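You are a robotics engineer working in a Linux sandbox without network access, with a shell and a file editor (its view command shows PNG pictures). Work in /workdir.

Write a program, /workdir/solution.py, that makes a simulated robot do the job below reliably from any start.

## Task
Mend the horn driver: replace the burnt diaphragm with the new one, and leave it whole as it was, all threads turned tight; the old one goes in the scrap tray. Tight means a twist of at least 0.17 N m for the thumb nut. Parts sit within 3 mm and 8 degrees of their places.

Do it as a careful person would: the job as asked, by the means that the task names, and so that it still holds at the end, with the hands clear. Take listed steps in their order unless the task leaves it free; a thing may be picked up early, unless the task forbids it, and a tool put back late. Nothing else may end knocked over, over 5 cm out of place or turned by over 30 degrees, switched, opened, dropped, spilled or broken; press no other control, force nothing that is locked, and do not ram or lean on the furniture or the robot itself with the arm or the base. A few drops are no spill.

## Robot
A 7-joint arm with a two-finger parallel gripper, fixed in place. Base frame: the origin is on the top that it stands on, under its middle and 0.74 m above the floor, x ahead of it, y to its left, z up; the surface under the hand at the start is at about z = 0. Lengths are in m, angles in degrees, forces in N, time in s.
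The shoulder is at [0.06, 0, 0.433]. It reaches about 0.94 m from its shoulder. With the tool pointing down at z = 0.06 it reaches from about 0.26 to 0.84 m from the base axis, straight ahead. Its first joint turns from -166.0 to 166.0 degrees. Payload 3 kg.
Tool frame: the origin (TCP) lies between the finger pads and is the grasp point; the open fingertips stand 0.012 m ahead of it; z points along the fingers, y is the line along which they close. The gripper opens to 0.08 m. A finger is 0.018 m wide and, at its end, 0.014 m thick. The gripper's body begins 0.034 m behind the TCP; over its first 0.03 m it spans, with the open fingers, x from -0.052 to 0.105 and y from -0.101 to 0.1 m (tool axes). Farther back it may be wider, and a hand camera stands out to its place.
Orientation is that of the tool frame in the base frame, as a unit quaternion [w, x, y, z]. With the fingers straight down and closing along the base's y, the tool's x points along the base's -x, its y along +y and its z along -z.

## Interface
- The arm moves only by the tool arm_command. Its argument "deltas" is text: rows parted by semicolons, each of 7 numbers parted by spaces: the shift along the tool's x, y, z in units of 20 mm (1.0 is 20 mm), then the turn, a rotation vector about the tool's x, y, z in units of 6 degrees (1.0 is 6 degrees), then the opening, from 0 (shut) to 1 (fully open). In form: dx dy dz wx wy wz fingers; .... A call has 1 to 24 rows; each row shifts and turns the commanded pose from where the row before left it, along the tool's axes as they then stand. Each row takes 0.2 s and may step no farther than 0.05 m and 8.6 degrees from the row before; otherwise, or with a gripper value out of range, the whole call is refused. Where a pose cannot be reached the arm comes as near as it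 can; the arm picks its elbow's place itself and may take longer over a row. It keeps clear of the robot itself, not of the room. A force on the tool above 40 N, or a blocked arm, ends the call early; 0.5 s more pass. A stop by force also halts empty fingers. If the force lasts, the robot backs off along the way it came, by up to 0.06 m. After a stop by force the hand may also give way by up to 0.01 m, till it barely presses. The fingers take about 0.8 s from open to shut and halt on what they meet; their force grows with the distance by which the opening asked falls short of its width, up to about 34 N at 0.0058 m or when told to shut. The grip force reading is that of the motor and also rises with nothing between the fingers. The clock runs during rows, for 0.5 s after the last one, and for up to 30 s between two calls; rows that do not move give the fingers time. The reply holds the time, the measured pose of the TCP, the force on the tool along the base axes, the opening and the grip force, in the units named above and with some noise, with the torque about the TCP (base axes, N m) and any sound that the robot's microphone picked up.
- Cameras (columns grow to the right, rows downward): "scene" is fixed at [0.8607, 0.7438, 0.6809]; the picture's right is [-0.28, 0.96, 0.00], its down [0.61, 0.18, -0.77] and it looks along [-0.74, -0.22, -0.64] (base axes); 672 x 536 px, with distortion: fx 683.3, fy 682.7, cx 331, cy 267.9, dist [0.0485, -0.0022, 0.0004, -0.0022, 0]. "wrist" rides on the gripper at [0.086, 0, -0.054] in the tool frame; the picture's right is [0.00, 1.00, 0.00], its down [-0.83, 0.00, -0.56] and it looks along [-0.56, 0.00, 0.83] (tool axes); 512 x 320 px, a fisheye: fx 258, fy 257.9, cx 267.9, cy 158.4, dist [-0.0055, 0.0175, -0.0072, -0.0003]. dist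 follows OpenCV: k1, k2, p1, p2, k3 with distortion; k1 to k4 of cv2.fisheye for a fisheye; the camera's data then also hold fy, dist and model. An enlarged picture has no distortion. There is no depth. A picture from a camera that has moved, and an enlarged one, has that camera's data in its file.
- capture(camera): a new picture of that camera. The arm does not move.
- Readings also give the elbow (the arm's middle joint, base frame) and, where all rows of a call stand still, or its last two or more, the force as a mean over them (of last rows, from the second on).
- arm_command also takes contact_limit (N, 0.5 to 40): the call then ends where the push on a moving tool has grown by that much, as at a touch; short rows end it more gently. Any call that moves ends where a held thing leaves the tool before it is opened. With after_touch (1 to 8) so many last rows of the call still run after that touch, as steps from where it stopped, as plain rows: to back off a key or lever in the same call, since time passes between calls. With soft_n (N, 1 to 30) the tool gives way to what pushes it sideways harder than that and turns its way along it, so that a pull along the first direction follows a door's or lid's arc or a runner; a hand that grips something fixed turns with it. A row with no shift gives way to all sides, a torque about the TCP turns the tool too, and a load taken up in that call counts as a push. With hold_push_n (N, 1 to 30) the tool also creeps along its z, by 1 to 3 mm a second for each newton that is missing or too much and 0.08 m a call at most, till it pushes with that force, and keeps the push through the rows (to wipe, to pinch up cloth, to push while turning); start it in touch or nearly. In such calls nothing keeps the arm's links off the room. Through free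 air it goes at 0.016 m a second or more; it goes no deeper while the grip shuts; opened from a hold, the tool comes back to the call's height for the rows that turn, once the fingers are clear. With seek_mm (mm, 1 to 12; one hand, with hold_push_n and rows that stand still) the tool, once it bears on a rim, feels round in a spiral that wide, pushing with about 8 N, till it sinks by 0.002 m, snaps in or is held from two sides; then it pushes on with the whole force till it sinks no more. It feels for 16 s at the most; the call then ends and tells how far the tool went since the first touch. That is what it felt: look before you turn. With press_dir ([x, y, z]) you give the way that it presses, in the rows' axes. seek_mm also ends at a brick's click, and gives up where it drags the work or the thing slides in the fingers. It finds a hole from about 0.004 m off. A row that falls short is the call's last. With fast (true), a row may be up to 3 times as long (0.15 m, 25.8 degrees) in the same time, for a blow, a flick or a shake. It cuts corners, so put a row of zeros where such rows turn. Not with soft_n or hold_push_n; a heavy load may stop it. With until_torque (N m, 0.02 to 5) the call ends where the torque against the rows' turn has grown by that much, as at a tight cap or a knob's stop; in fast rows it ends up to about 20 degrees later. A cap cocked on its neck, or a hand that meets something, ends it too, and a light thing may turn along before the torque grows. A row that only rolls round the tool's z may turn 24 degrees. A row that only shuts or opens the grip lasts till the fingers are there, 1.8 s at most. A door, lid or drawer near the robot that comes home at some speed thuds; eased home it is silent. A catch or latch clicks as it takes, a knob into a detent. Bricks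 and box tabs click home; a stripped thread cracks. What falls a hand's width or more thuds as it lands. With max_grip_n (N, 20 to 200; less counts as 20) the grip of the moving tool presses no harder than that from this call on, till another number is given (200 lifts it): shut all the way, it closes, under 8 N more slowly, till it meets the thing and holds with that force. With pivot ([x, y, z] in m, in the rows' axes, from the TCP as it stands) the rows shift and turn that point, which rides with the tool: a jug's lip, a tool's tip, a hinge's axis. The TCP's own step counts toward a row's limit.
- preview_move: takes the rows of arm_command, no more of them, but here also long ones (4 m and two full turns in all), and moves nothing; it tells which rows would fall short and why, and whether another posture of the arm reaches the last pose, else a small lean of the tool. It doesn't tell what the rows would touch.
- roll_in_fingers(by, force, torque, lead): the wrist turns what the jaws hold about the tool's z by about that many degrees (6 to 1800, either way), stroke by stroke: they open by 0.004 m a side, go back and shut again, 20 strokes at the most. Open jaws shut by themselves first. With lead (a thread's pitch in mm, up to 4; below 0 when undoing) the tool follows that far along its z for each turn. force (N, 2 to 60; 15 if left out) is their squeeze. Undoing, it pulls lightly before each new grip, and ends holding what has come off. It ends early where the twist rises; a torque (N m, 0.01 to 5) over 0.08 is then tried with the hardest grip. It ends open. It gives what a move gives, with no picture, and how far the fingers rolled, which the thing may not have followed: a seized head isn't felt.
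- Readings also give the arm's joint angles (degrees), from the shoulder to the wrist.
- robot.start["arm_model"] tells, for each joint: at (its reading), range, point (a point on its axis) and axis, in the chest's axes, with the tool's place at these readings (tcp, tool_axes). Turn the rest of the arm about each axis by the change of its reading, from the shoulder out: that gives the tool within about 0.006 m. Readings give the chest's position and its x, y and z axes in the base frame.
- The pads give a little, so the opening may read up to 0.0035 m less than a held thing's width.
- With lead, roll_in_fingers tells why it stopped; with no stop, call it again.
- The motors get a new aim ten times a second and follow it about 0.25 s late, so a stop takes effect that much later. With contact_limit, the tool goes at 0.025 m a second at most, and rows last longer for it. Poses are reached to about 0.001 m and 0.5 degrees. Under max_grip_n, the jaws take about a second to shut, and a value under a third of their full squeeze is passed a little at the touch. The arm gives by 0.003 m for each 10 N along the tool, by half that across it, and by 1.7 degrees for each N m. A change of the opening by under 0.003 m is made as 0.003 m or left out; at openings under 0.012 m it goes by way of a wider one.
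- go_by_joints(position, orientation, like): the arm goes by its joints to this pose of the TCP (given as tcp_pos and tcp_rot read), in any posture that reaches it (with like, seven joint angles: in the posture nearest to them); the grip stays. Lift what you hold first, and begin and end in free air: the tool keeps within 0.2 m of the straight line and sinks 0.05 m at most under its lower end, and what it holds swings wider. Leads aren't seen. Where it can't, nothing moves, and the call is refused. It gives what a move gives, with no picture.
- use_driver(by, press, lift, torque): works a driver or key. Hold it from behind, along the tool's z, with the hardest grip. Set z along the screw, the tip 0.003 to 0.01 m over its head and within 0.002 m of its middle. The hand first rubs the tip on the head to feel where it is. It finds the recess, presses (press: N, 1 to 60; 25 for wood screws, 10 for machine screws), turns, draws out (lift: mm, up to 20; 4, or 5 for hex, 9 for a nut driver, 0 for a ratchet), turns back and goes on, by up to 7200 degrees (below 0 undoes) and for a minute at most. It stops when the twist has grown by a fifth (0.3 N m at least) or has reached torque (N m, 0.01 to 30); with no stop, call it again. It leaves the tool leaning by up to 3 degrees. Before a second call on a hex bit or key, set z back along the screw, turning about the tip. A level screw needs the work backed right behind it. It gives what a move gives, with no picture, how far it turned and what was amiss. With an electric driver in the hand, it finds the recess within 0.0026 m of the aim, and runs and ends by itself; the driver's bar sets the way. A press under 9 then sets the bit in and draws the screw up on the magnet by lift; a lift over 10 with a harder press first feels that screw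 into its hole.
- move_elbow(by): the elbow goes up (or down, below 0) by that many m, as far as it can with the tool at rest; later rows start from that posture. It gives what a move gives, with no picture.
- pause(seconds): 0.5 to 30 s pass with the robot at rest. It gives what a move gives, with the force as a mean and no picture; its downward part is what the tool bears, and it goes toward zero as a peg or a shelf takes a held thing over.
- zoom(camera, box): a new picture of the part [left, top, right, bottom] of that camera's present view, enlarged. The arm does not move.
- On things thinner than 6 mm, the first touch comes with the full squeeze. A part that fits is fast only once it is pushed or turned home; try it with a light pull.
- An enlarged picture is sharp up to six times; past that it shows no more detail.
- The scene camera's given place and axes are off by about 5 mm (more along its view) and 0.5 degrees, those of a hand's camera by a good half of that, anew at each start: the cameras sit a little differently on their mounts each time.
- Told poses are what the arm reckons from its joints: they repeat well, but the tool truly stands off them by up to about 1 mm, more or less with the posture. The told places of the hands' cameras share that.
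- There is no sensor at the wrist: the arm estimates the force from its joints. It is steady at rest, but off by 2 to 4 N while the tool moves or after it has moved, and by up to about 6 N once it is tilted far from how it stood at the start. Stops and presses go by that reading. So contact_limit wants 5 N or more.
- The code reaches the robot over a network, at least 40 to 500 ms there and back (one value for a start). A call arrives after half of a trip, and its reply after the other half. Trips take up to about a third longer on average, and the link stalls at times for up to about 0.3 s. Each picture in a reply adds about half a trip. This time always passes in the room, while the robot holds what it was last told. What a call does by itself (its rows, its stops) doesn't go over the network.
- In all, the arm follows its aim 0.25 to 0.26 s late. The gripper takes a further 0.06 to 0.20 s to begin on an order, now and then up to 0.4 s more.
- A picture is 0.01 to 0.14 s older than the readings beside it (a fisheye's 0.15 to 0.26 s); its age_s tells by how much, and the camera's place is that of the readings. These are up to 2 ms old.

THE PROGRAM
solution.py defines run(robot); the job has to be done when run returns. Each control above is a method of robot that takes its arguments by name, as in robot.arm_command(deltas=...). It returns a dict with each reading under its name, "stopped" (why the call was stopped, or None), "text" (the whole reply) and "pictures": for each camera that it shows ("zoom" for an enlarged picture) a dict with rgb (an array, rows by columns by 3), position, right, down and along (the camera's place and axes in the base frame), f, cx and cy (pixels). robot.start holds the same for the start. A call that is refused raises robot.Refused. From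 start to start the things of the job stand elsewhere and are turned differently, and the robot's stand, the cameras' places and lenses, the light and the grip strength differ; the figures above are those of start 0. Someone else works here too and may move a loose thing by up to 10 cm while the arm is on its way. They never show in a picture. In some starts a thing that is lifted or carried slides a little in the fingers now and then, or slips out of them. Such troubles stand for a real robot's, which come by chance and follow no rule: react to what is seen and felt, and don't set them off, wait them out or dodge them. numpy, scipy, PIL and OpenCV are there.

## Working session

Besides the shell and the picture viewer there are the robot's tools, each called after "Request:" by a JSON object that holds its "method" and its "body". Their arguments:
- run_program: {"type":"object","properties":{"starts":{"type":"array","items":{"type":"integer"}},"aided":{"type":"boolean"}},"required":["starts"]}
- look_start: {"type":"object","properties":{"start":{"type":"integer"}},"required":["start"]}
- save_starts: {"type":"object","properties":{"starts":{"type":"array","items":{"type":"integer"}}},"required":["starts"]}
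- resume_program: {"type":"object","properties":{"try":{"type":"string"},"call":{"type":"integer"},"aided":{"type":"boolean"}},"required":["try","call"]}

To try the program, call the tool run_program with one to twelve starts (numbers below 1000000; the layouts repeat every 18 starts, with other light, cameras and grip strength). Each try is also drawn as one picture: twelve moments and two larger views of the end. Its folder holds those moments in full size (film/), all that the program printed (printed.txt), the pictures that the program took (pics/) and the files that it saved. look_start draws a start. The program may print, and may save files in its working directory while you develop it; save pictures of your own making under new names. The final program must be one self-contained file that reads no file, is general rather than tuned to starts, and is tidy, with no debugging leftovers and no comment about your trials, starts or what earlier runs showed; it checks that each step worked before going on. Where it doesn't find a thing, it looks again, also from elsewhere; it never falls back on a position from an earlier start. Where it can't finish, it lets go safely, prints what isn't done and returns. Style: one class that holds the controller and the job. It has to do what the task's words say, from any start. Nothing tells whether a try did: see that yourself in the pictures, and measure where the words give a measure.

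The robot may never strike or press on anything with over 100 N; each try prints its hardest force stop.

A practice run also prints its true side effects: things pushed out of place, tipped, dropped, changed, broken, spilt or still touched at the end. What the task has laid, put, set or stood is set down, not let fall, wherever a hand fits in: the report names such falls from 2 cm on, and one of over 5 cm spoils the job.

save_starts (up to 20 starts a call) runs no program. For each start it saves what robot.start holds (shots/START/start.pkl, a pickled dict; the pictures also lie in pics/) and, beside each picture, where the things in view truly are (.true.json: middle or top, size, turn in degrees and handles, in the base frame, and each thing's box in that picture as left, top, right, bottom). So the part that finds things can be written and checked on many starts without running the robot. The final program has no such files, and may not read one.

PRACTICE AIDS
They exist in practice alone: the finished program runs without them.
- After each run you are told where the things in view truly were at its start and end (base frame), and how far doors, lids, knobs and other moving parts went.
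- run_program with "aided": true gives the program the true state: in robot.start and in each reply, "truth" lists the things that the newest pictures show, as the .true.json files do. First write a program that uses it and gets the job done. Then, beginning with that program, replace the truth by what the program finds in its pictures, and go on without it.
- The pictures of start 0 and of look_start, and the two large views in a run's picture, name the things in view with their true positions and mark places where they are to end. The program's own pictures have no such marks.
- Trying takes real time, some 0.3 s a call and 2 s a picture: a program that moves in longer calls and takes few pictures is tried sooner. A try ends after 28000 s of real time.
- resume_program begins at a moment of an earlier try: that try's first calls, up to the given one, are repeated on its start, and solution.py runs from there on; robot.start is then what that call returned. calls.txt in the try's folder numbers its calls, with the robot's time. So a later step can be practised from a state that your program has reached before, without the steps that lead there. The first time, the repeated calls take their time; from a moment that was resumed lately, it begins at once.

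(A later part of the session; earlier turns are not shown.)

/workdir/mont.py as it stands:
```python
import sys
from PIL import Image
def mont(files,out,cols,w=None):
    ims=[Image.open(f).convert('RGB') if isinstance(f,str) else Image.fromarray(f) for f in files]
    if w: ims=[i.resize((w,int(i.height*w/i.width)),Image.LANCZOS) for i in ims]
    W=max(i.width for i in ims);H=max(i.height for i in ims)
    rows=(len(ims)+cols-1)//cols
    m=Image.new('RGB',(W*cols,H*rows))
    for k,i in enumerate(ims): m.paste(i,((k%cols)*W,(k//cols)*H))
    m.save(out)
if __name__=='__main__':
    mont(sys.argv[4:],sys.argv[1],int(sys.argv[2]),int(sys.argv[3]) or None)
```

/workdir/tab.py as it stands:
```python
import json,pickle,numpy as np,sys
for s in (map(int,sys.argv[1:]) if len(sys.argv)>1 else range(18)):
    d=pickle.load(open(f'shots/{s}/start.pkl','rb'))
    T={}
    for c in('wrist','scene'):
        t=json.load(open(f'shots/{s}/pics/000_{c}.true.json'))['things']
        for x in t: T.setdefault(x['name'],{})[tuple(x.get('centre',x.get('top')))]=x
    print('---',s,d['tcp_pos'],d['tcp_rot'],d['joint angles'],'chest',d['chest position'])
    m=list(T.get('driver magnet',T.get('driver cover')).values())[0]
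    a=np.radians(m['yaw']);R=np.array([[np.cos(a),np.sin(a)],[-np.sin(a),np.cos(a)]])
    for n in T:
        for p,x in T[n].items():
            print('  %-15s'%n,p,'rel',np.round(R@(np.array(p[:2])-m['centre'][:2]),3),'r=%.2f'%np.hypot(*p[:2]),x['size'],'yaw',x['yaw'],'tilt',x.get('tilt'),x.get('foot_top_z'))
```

View /workdir/start0/pics/000_scene.png

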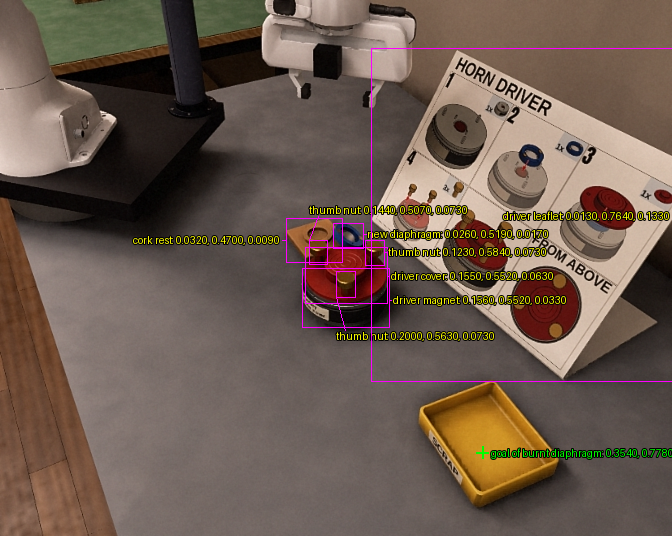

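```bash
cd /workdir && python3 tab.py | grep -v "thumb nut" | grep -v "driver cover" | cut -c1-170
```

```text
--- 0 [0.0212, 0.4982, 0.2605] [0.0, 0.0, 1.0, 0.001] [111.8, 8.1, -17.0, 137.4, 4.2, 34.9, 91.5] chest [-0.0001, 0.0, 0.4329]
  new diaphragm   (0.026, 0.519, 0.017) rel [-0.115  0.069] r=0.52 [0.052, 0.051, 0.014] yaw -152.0 tilt 31 [-0.005, 0.038]
  scrap           (0.354, 0.778, 0.004) rel [0.3  0.02] r=0.85 [0.122, 0.102] yaw 41.0 tilt None None
  cork rest       (0.032, 0.47, 0.009) rel [-0.146  0.03 ] r=0.47 [0.08, 0.08, 0.018] yaw 44.0 tilt 0 [0.0, 0.018]
  driver magnet   (0.156, 0.552, 0.033) rel [0. 0.] r=0.57 [0.126, 0.126, 0.065] yaw 45.0 tilt 0 [0.0, 0.065]
  driver leaflet  (0.013, 0.764, 0.133) rel [0.049 0.251] r=0.76 [0.42, 0.193, 0.265] yaw 50.0 tilt 0 [0.0, 0.265]
--- 1 [0.3661, 0.4175, 0.3649] [0.0, 0.0, 1.0, 0.0] [53.6, -0.5, 0.2, 129.6, 0.0, 51.0, 53.8] chest [-0.0, -0.0001, 0.4327]
  new diaphragm   (0.228, 0.715, 0.007) rel [-0.115 -0.052] r=0.75 [0.052, 0.051, 0.014] yaw -153.0 tilt 0 [0.0, 0.014]
  scrap           (0.3, 0.3, 0.004) rel [0.3  0.02] r=0.42 [0.122, 0.102] yaw -94.0 tilt None None
  scrap tray      (0.3, 0.3, 0.014) rel [0.3  0.02] r=0.42 [0.13, 0.11, 0.028] yaw -94.0 tilt 0 [0.0, 0.028]
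  driver magnet   (0.28, 0.6, 0.033) rel [0. 0.] r=0.66 [0.126, 0.126, 0.065] yaw -90.0 tilt 0 [0.0, 0.065]
  driver leaflet  (0.551, 0.644, 0.133) rel [-0.044  0.271] r=0.85 [0.42, 0.193, 0.265] yaw -105.0 tilt 0 [0.0, 0.265]
--- 2 [0.4223, -0.2505, 0.2803] [0.0, 0.0, 1.0, 0.0] [-34.6, -3.4, -0.1, 148.1, 0.0, 35.3, -34.6] chest [-0.0002, -0.0, 0.433]
  new diaphragm   (0.044, -0.591, 0.007) rel [-0.091  0.126] r=0.59 [0.052, 0.051, 0.014] yaw 165.0 tilt 0 [0.0, 0.014]
  scrap           (0.15, -0.2, 0.004) rel [0.3  0.02] r=0.25 [0.122, 0.102] yaw 86.0 tilt None None
  scrap tray      (0.15, -0.2, 0.014) rel [0.3  0.02] r=0.25 [0.13, 0.11, 0.028] yaw 86.0 tilt 0 [0.0, 0.028]
  driver magnet   (0.17, -0.5, 0.033) rel [0. 0.] r=0.53 [0.126, 0.126, 0.065] yaw 90.0 tilt 0 [0.0, 0.065]
--- 3 [0.4214, -0.2876, 0.3186] [0.0, 0.0, 1.0, 0.001] [-38.1, -4.9, -0.4, 142.8, 0.0, 42.2, -38.5] chest [0.0, -0.0001, 0.433]
  new diaphragm   (0.067, -0.777, 0.011) rel [-0.277  0.053] r=0.78 [0.052, 0.051, 0.014] yaw 39.0 tilt 15 [-0.005, 0.027]
  scrap           (0.1, -0.2, 0.004) rel [0.3  0.02] r=0.22 [0.122, 0.102] yaw 86.0 tilt None None
--- 4 [0.242, -0.4306, 0.3282] [0.0, 0.0, 1.0, 0.0] [-67.1, -5.1, 0.0, 141.3, 0.0, 43.8, -67.1] chest [0.0, -0.0002, 0.433]
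  new diaphragm   (0.321, -0.637, 0.007) rel [-0.237 -0.101] r=0.71 [0.052, 0.051, 0.014] yaw -81.0 tilt 0 [0.0, 0.014]
  scrap           (0.2, -0.1, 0.004) rel [0.3  0.02] r=0.22 [0.122, 0.102] yaw 86.0 tilt None None
  driver magnet   (0.22, -0.4, 0.033) rel [0. 0.] r=0.46 [0.126, 0.126, 0.065] yaw 90.0 tilt 0 [0.0, 0.065]
  cork rest       (0.286, -0.562, 0.009) rel [-0.162 -0.066] r=0.63 [0.08, 0.08, 0.018] yaw 72.0 tilt 0 [0.0, 0.018]
  driver leaflet  (-0.088, -0.45, 0.133) rel [-0.05   0.308] r=0.46 [0.42, 0.193, 0.265] yaw 95.0 tilt 0 [0.0, 0.265]
--- 5 [0.1278, 0.3736, 0.3282] [0.0, 0.0, 1.0, 0.0] [78.4, -20.2, 1.4, 156.9, 0.7, 43.3, 79.2] chest [0.0, 0.0001, 0.4329]
  new diaphragm   (0.421, 0.581, 0.007) rel [0.019 0.141] r=0.72 [0.052, 0.051, 0.014] yaw -163.0 tilt 0 [0.0, 0.014]
  scrap           (0.3, 0.3, 0.004) rel [0.3  0.02] r=0.42 [0.122, 0.102] yaw -94.0 tilt None None
  scrap tray      (0.3, 0.3, 0.014) rel [0.3  0.02] r=0.42 [0.13, 0.11, 0.028] yaw -94.0 tilt 0 [0.0, 0.028]
  driver magnet   (0.28, 0.6, 0.033) rel [0. 0.] r=0.66 [0.126, 0.126, 0.065] yaw -90.0 tilt 0 [0.0, 0.065]
--- 6 [0.4789, 0.2536, 0.3615] [0.001, 0.0, 1.0, 0.0] [28.5, -4.8, 2.7, 135.2, 0.3, 49.5, 31.0] chest [-0.0001, 0.0001, 0.433]
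  new diaphragm   (0.794, 0.262, 0.007) rel [-0.144 -0.092] r=0.84 [0.052, 0.051, 0.014] yaw -69.0 tilt 0 [0.0, 0.014]
  scrap           (0.35, 0.15, 0.004) rel [0.3  0.02] r=0.38 [0.122, 0.102] yaw 176.0 tilt None None
  driver magnet   (0.65, 0.17, 0.033) rel [0. 0.] r=0.67 [0.126, 0.126, 0.065] yaw 180.0 tilt 0 [0.0, 0.065]
  scrap tray      (0.35, 0.15, 0.014) rel [0.3  0.02] r=0.38 [0.13, 0.11, 0.028] yaw 176.0 tilt 0 [0.0, 0.028]
--- 7 [-0.0245, 0.499, 0.3092] [0.0, 0.0, 1.0, 0.0] [103.3, 2.9, -3.7, 134.8, 0.3, 42.3, 99.4] chest [0.0, 0.0, 0.433]
  new diaphragm   (0.239, 0.752, 0.007) rel [-0.252 -0.041] r=0.79 [0.052, 0.051, 0.014] yaw -69.0 tilt 0 [0.0, 0.014]
  scrap           (0.3, 0.2, 0.004) rel [0.3  0.02] r=0.36 [0.122, 0.102] yaw -94.0 tilt None None
  driver magnet   (0.28, 0.5, 0.033) rel [0. 0.] r=0.57 [0.126, 0.126, 0.065] yaw -90.0 tilt 0 [0.0, 0.065]
  cork rest       (0.208, 0.669, 0.009) rel [-0.169 -0.072] r=0.70 [0.08, 0.08, 0.018] yaw -49.0 tilt 0 [0.0, 0.018]
--- 8 [0.4549, 0.3258, 0.3333] [-0.001, 0.0, 1.0, -0.001] [38.6, 1.4, 1.0, 132.5, 0.0, 46.3, 39.6] chest [0.0002, -0.0, 0.4329]
  new diaphragm   (0.552, 0.465, 0.007) rel [-0.069  0.132] r=0.72 [0.052, 0.051, 0.014] yaw 39.0 tilt 0 [0.0, 0.014]
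  scrap           (0.212, 0.283, 0.004) rel [0.3  0.02] r=0.35 [0.122, 0.102] yaw -139.0 tilt None None
  driver leaflet  (0.657, 0.331, 0.133) rel [-0.049  0.301] r=0.74 [0.42, 0.193, 0.265] yaw -141.0 tilt 0 [0.0, 0.265]
  driver magnet   (0.41, 0.509, 0.033) rel [0. 0.] r=0.65 [0.126, 0.126, 0.065] yaw -135.0 tilt 0 [0.0, 0.065]
  scrap tray      (0.212, 0.283, 0.014) rel [0.3  0.02] r=0.35 [0.13, 0.11, 0.028] yaw -139.0 tilt 0 [0.0, 0.028]
--- 9 [0.2488, 0.4836, 0.2961] [0.0, 0.001, 1.0, -0.001] [68.0, 6.3, 0.7, 132.5, -0.2, 41.2, 68.9] chest [0.0001, 0.0, 0.433]
  new diaphragm   (0.396, 0.216, 0.013) rel [-0.117  0.042] r=0.45 [0.052, 0.051, 0.014] yaw -78.0 tilt 22 [-0.006, 0.032]
  scrap           (0.707, 0.495, 0.004) rel [0.3  0.02] r=0.86 [0.122, 0.102] yaw 41.0 tilt None None
  driver leaflet  (0.294, 0.481, 0.133) rel [-0.002  0.302] r=0.56 [0.42, 0.193, 0.265] yaw 41.0 tilt 0 [0.0, 0.265]
  cork rest       (0.328, 0.201, 0.009) rel [-0.176  0.08 ] r=0.38 [0.08, 0.08, 0.018] yaw 51.0 tilt 0 [0.0, 0.018]
  driver magnet   (0.509, 0.269, 0.033) rel [0. 0.] r=0.58 [0.126, 0.126, 0.065] yaw 45.0 tilt 0 [0.0, 0.065]
--- 10 [0.4846, 0.0188, 0.2864] [-0.001, -0.001, 1.0, -0.001] [0.4, -6.6, 2.2, 150.8, 0.4, 35.9, 2.2] chest [-0.0, 0.0002, 0.433]
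  new diaphragm   (0.789, 0.062, 0.013) rel [-0.239  0.058] r=0.79 [0.052, 0.051, 0.014] yaw 176.0 tilt 22 [-0.006, 0.033]
  scrap           (0.25, 0.1, 0.004) rel [0.3  0.02] r=0.27 [0.122, 0.102] yaw 176.0 tilt None None
  driver leaflet  (0.434, -0.144, 0.133) rel [0.116 0.264] r=0.46 [0.42, 0.193, 0.265] yaw -170.0 tilt 0 [0.0, 0.265]
  driver magnet   (0.55, 0.12, 0.033) rel [0. 0.] r=0.56 [0.126, 0.126, 0.065] yaw 180.0 tilt 0 [0.0, 0.065]
  scrap tray      (0.25, 0.1, 0.014) rel [0.3  0.02] r=0.27 [0.13, 0.11, 0.028] yaw 176.0 tilt 0 [0.0, 0.028]
  cork rest       (0.745, 0.023, 0.009) rel [-0.195  0.097] r=0.75 [0.08, 0.08, 0.018] yaw -157.0 tilt 0 [0.0, 0.018]
--- 11 [0.3852, 0.3769, 0.3593] [0.0, 0.0, 1.0, 0.0] [47.7, -3.2, 1.5, 133.8, 0.1, 49.5, 49.1] chest [-0.0001, 0.0, 0.4331]
  new diaphragm   (0.175, 0.749, 0.007) rel [-0.249 -0.105] r=0.77 [0.052, 0.051, 0.014] yaw -156.0 tilt 0 [0.0, 0.014]
  scrap           (0.3, 0.2, 0.004) rel [0.3  0.02] r=0.36 [0.122, 0.102] yaw -94.0 tilt None None
  driver leaflet  (0.555, 0.517, 0.133) rel [-0.017  0.275] r=0.76 [0.42, 0.193, 0.265] yaw -99.0 tilt 0 [0.0, 0.265]
  driver magnet   (0.28, 0.5, 0.033) rel [0. 0.] r=0.57 [0.126, 0.126, 0.065] yaw -90.0 tilt 0 [0.0, 0.065]
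  scrap tray      (0.3, 0.2, 0.014) rel [0.3  0.02] r=0.36 [0.13, 0.11, 0.028] yaw -94.0 tilt 0 [0.0, 0.028]
--- 12 [0.0342, 0.5516, 0.286] [0.0, 0.0, 1.0, 0.0] [113.2, 13.0, -20.7, 126.0, 6.8, 42.0, 87.9] chest [0.0001, -0.0001, 0.433]
  new diaphragm   (0.105, 0.757, 0.013) rel [-0.157 -0.175] r=0.76 [0.052, 0.051, 0.014] yaw 5.0 tilt 22 [-0.006, 0.033]
  scrap           (0.3, 0.3, 0.004) rel [0.3  0.02] r=0.42 [0.122, 0.102] yaw -94.0 tilt None None
  driver magnet   (0.28, 0.6, 0.033) rel [0. 0.] r=0.66 [0.126, 0.126, 0.065] yaw -90.0 tilt 0 [0.0, 0.065]
  cork rest       (0.14, 0.804, 0.009) rel [-0.204 -0.14 ] r=0.82 [0.08, 0.08, 0.018] yaw -55.0 tilt 0 [0.0, 0.018]
--- 13 [0.5002, 0.1264, 0.3088] [0.0, 0.0, 1.0, 0.0] [13.8, -4.4, 2.3, 144.0, 0.3, 40.4, 15.9] chest [-0.0, 0.0001, 0.4329]
  new diaphragm   (0.825, 0.157, 0.011) rel [-0.175  0.013] r=0.84 [0.052, 0.051, 0.014] yaw 131.0 tilt 16 [-0.006, 0.028]
  scrap           (0.35, 0.15, 0.004) rel [0.3  0.02] r=0.38 [0.122, 0.102] yaw 176.0 tilt None None
  driver magnet   (0.65, 0.17, 0.033) rel [0. 0.] r=0.67 [0.126, 0.126, 0.065] yaw 180.0 tilt 0 [0.0, 0.065]
  driver leaflet  (0.582, -0.105, 0.133) rel [0.068 0.275] r=0.59 [0.42, 0.193, 0.265] yaw 172.0 tilt 0 [0.0, 0.265]
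  scrap tray      (0.35, 0.15, 0.014) rel [0.3  0.02] r=0.38 [0.13, 0.11, 0.028] yaw 176.0 tilt 0 [0.0, 0.028]
  cork rest       (0.787, 0.1, 0.009) rel [-0.137  0.07 ] r=0.79 [0.08, 0.08, 0.018] yaw 178.0 tilt 0 [0.0, 0.018]
--- 14 [0.2097, 0.3975, 0.3118] [0.0, -0.001, 1.0, 0.0] [68.4, -10.1, 1.0, 149.8, 0.3, 40.3, 69.1] chest [-0.0, 0.0002, 0.433]
  new diaphragm   (0.609, 0.414, 0.007) rel [-0.074  0.107] r=0.74 [0.052, 0.051, 0.014] yaw 26.0 tilt 0 [0.0, 0.014]
  scrap           (0.283, 0.212, 0.004) rel [0.3  0.02] r=0.35 [0.122, 0.102] yaw -139.0 tilt None None
  scrap tray      (0.283, 0.212, 0.014) rel [0.3  0.02] r=0.35 [0.13, 0.11, 0.028] yaw -139.0 tilt 0 [0.0, 0.028]
  driver magnet   (0.481, 0.438, 0.033) rel [0. 0.] r=0.65 [0.126, 0.126, 0.065] yaw -135.0 tilt 0 [0.0, 0.065]
--- 15 [0.3195, 0.3648, 0.2871] [0.0, 0.001, 1.0, 0.0] [52.1, -3.2, 2.4, 146.6, 0.2, 36.7, 54.4] chest [0.0002, 0.0, 0.4332]
  new diaphragm   (0.603, 0.432, 0.007) rel [-0.082 -0.109] r=0.74 [0.052, 0.051, 0.014] yaw -149.0 tilt 0 [0.0, 0.014]
  scrap           (0.424, 0.071, 0.004) rel [0.3  0.02] r=0.43 [0.122, 0.102] yaw -139.0 tilt None None
  driver magnet   (0.622, 0.297, 0.033) rel [0. 0.] r=0.69 [0.126, 0.126, 0.065] yaw -135.0 tilt 0 [0.0, 0.065]
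  scrap tray      (0.424, 0.071, 0.014) rel [0.3  0.02] r=0.43 [0.13, 0.11, 0.028] yaw -139.0 tilt 0 [0.0, 0.028]
--- 16 [0.5165, 0.2152, 0.3362] [0.0, 0.0, 1.0, -0.001] [24.6, 0.0, 0.7, 133.7, -0.1, 46.3, 25.3] chest [-0.0, 0.0, 0.433]
  new diaphragm   (0.783, 0.179, 0.007) rel [-0.133 -0.009] r=0.80 [0.052, 0.051, 0.014] yaw 59.0 tilt 0 [0.0, 0.014]
  scrap           (0.35, 0.15, 0.004) rel [0.3  0.02] r=0.38 [0.122, 0.102] yaw 176.0 tilt None None
  driver magnet   (0.65, 0.17, 0.033) rel [0. 0.] r=0.67 [0.126, 0.126, 0.065] yaw 180.0 tilt 0 [0.0, 0.065]
  scrap tray      (0.35, 0.15, 0.014) rel [0.3  0.02] r=0.38 [0.13, 0.11, 0.028] yaw 176.0 tilt 0 [0.0, 0.028]
  driver leaflet  (0.535, -0.097, 0.133) rel [0.115 0.267] r=0.54 [0.42, 0.193, 0.265] yaw -179.0 tilt 0 [0.0, 0.265]
--- 17 [0.4432, -0.1972, 0.3638] [0.0, 0.001, 1.0, 0.002] [11.8, -18.9, -38.8, 145.3, -15.0, 50.8, -15.7] chest [-0.0, 0.0001, 0.4331]
  new diaphragm   (0.668, -0.19, 0.007) rel [-0.207 -0.118] r=0.69 [0.052, 0.051, 0.014] yaw -52.0 tilt 0 [0.0, 0.014]
  scrap           (0.212, 0.071, 0.004) rel [0.3  0.02] r=0.22 [0.122, 0.102] yaw 131.0 tilt None None
  driver magnet   (0.438, -0.127, 0.033) rel [0. 0.] r=0.46 [0.126, 0.126, 0.065] yaw 135.0 tilt 0 [0.0, 0.065]
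  driver leaflet  (0.274, -0.346, 0.133) rel [-0.039  0.271] r=0.44 [0.42, 0.193, 0.265] yaw 118.0 tilt 0 [0.0, 0.265]
  cork rest       (0.616, -0.145, 0.009) rel [-0.139 -0.113] r=0.63 [0.08, 0.08, 0.018] yaw 141.0 tilt 0 [0.0, 0.018]
```

```bash
cd /workdir && python3 mont.py v/all_scene_a.png 3 640 $(for s in 0 1 2 3 4 5 6 7 8; do echo shots/$s/pics/000_scene.png; done) && python3 mont.py v/all_scene_b.png 3 640 $(for s in 9 10 11 12 13 14 15 16 17; do echo shots/$s/pics/000_scene.png; done)
```

```text
(no output)
```

View /workdir/v/all_scene_a.png

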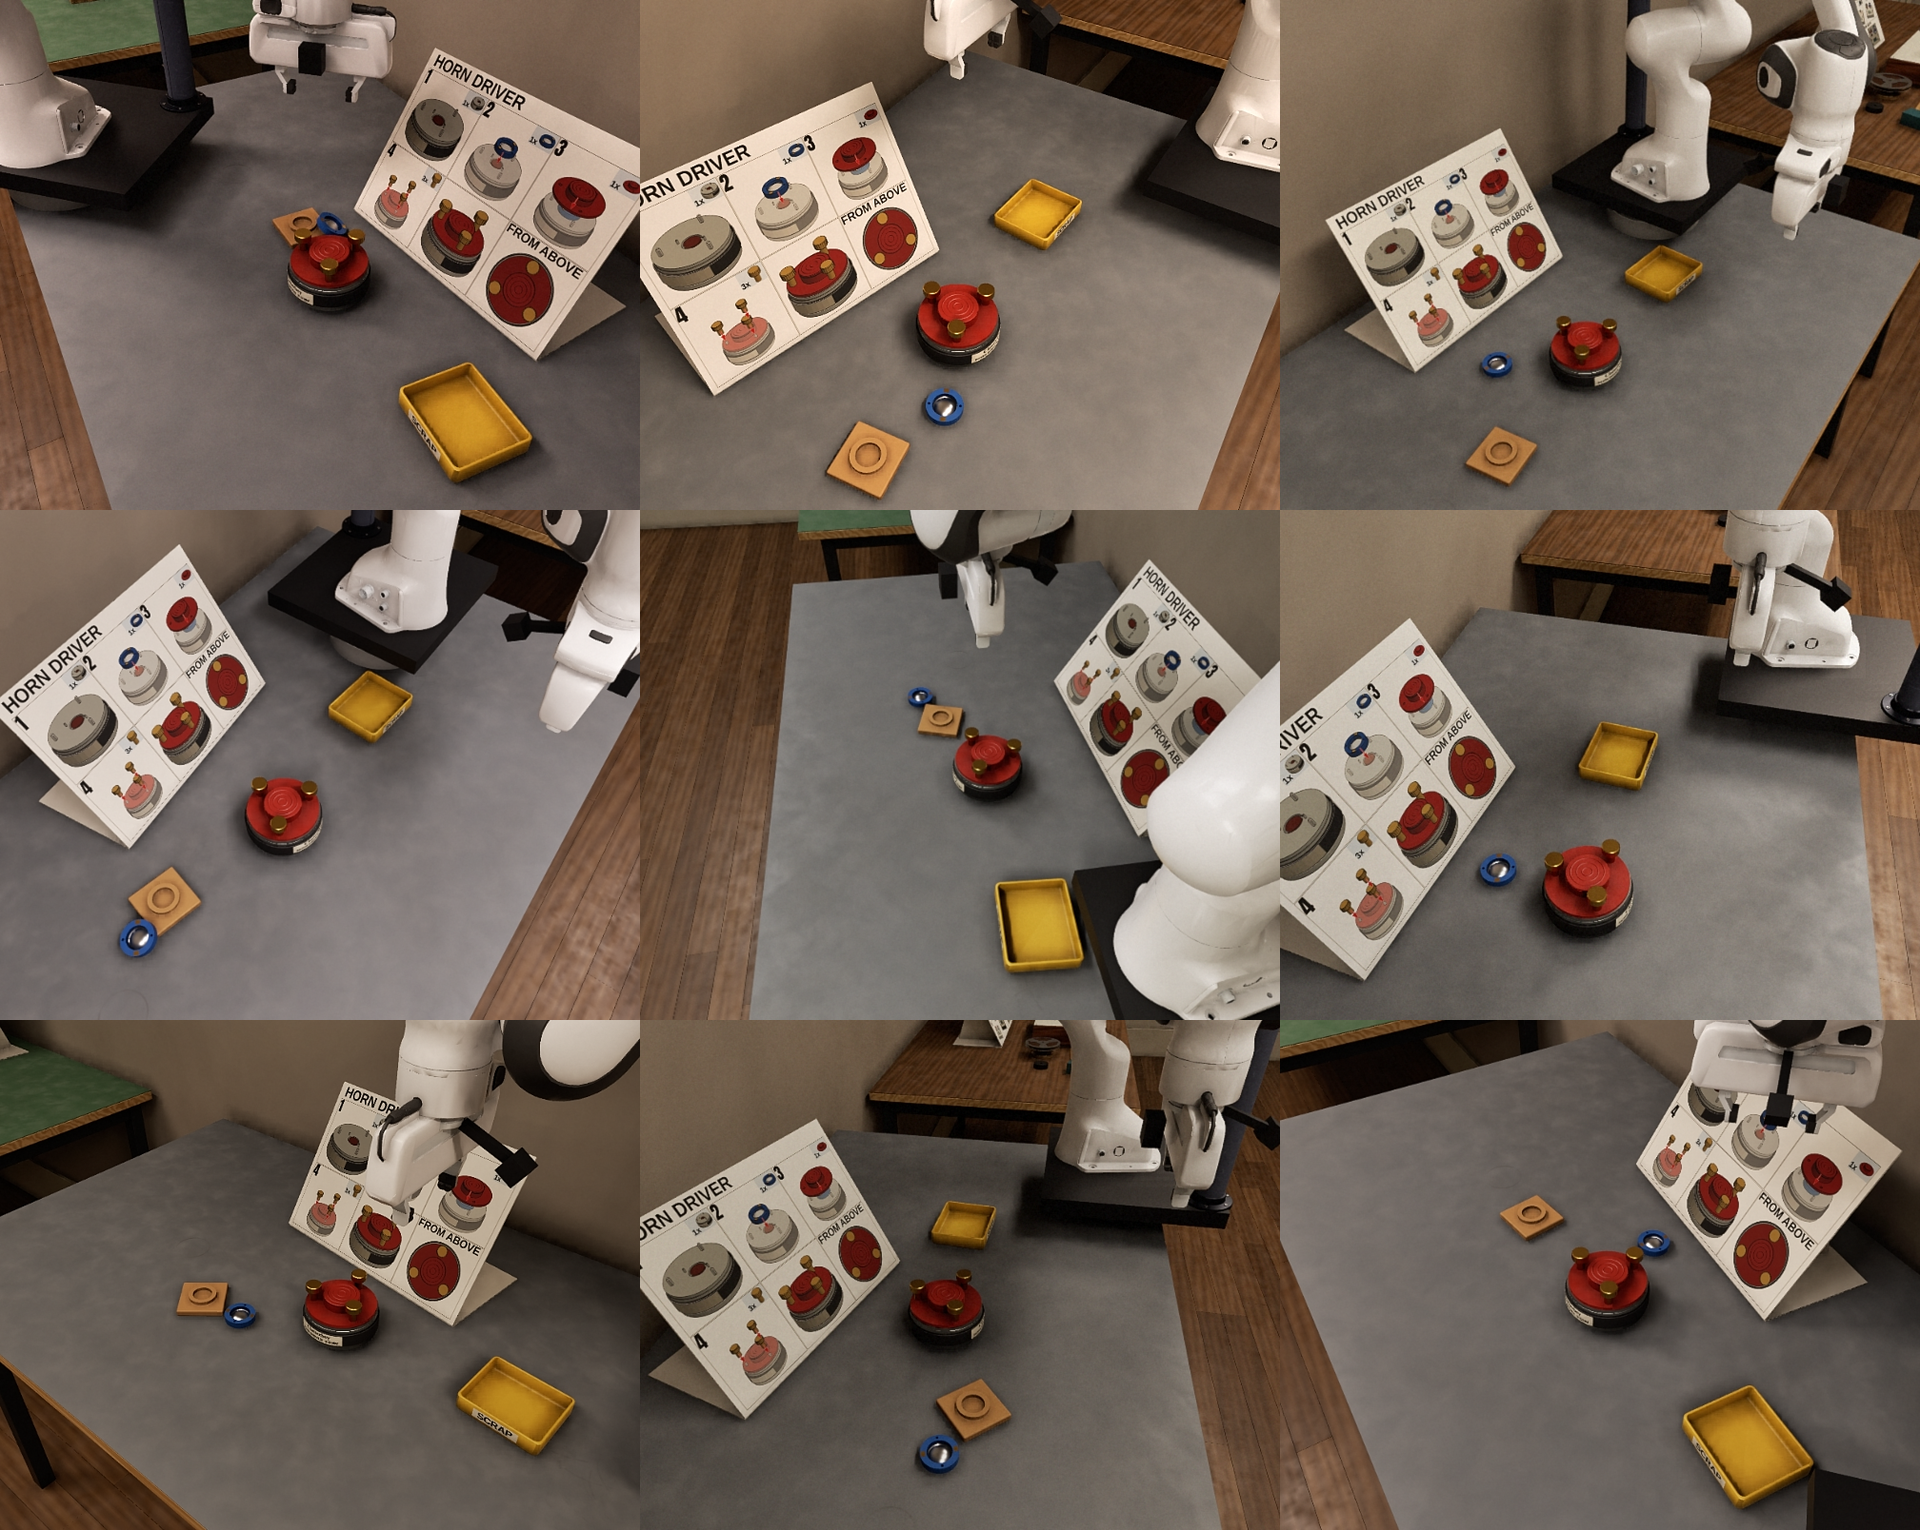

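View /workdir/v/all_scene_b.png

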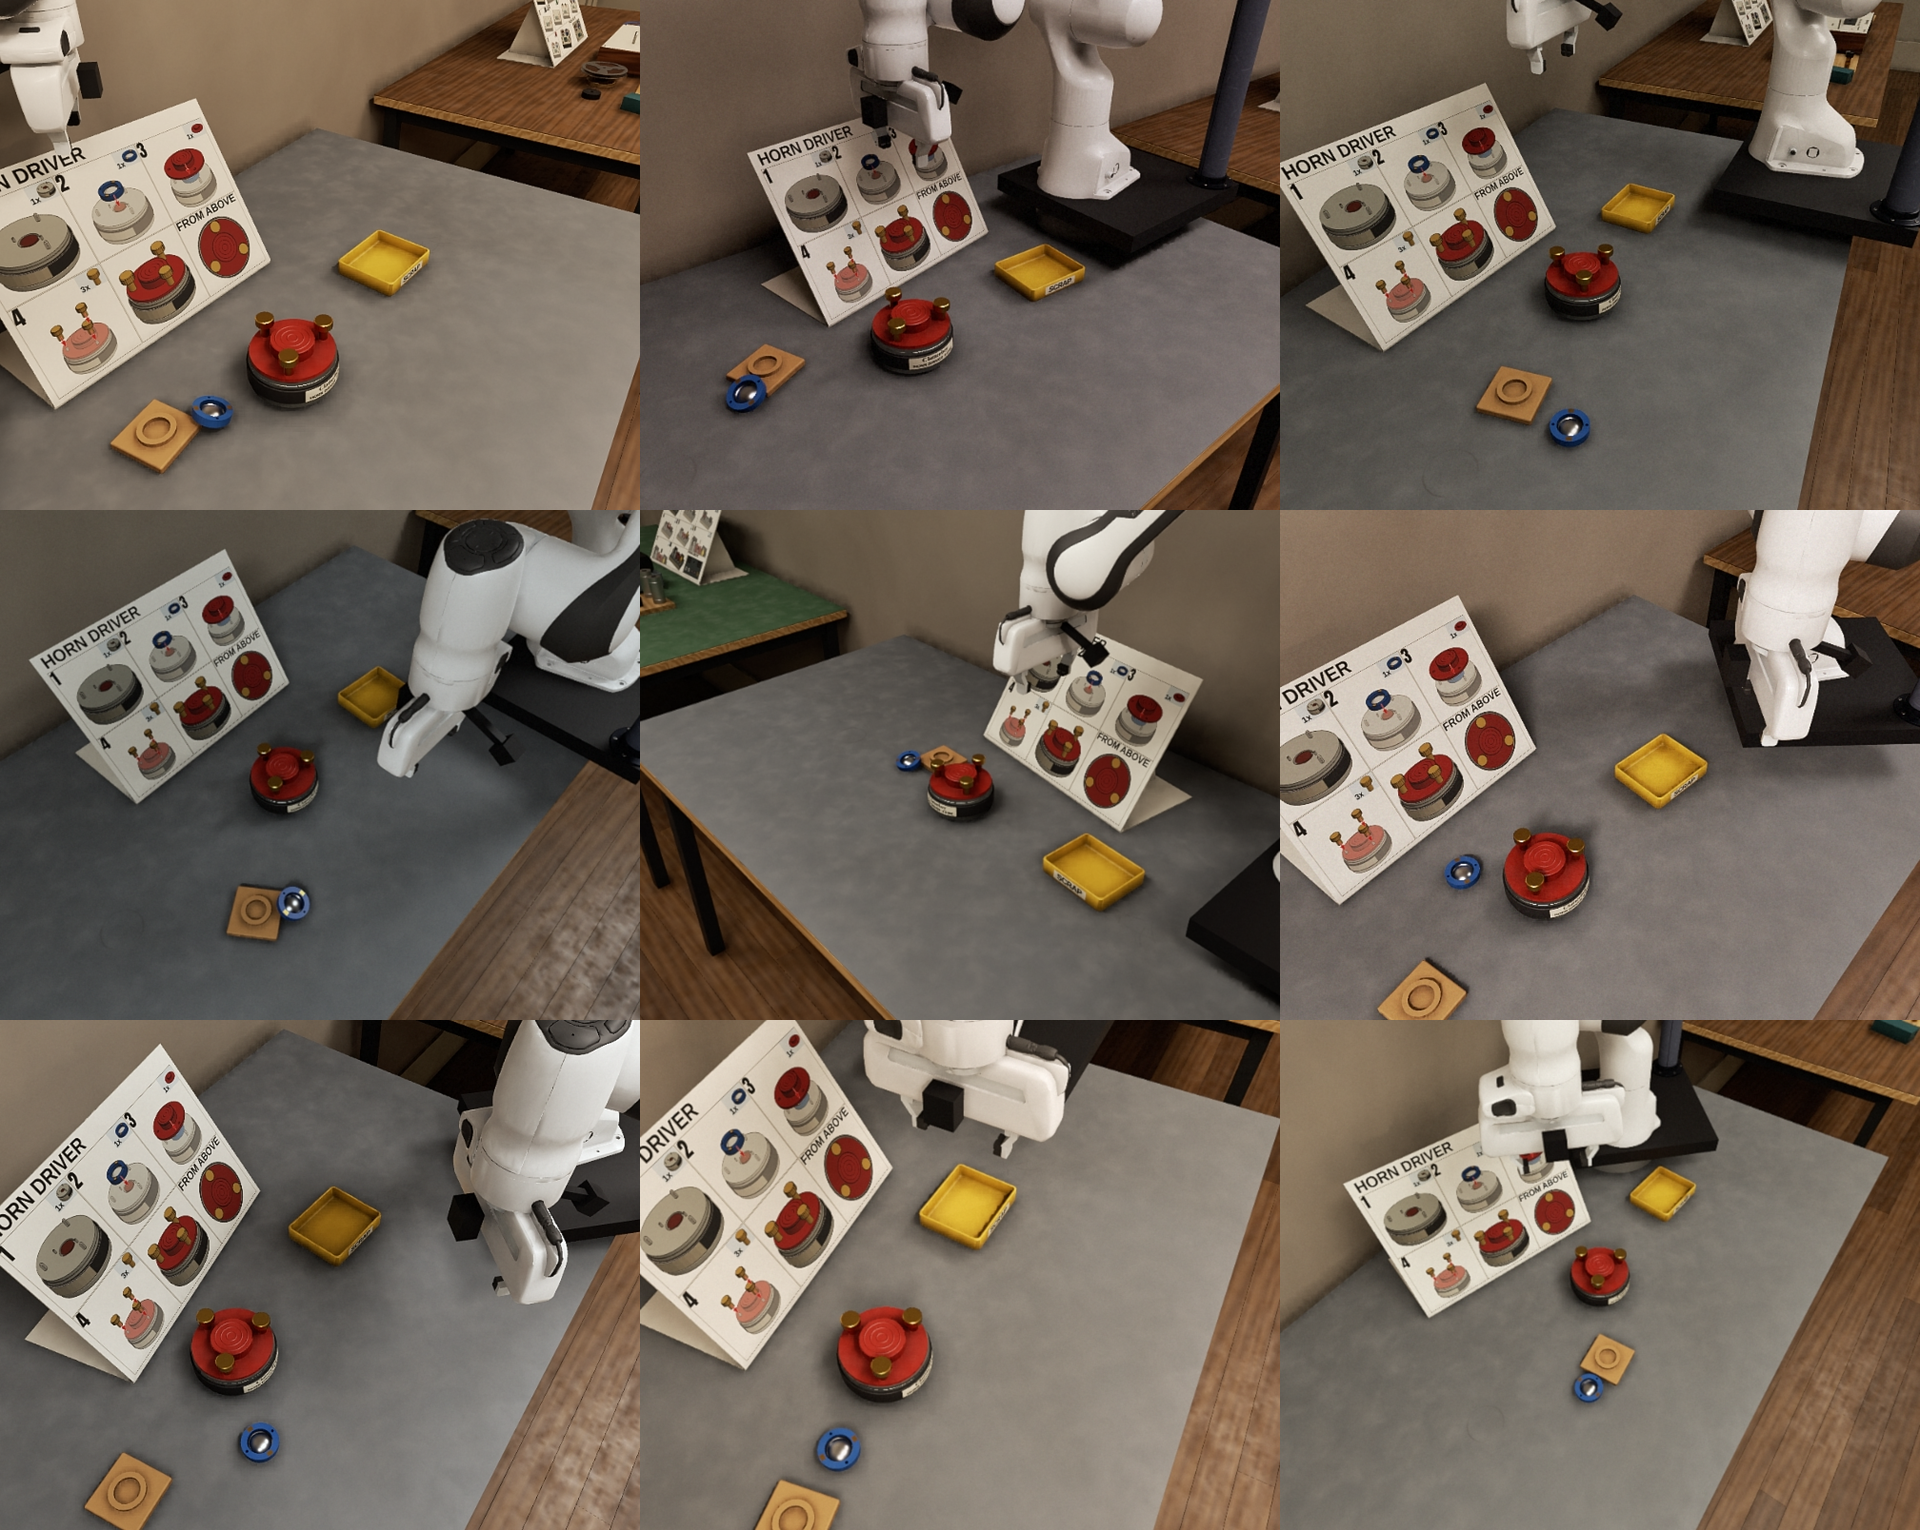

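```bash
cd /workdir && ls runs/010_start4/pics/*.png | tr '\n' ' ' | sed 's#runs/010_start4/pics/##g'; echo; ls runs/008_start0/pics/*.png | tr '\n' ' '| sed 's#runs/008_start0/pics/##g'; echo; ls runs/003_start4/pics/*.png | tr '\n' ' '| sed 's#runs/003_start4/pics/##g'; echo; cat runs/010_start4/pics/$(ls runs/010_start4/pics | grep zoom.json | head -1)
```

```text
090_scene.png 092_zoom.png 095_zoom.png 097_zoom.png 098_scene.png 106_scene.png 108_zoom.png 110_zoom.png 113_zoom.png 115_zoom.png 116_scene.png 118_zoom.png 
000_scene.png 000_wrist.png 001_zoom.png 
000_scene.png 000_wrist.png 005_wrist.png 006_zoom.png 008_zoom.png 010_zoom.png 014_zoom.png 
{"position": [0.1335, -0.4009, 0.1939], "right": [0.0029, 1.0, 0.0004], "down": [0.8232, -0.0025, 0.5678], "along": [0.5678, -0.0013, -0.8232], "f": 494.4, "cx": 269.8, "cy": 271.2, "age_s": 0.204}
```

```bash
cd /workdir && python3 mont.py v/a.png 4 0 runs/010_start4/pics/{092,095,097,108,110,113,115,118}_zoom.png runs/003_start4/pics/{006,008,010,014}_zoom.png
```

```text
(no output)
```

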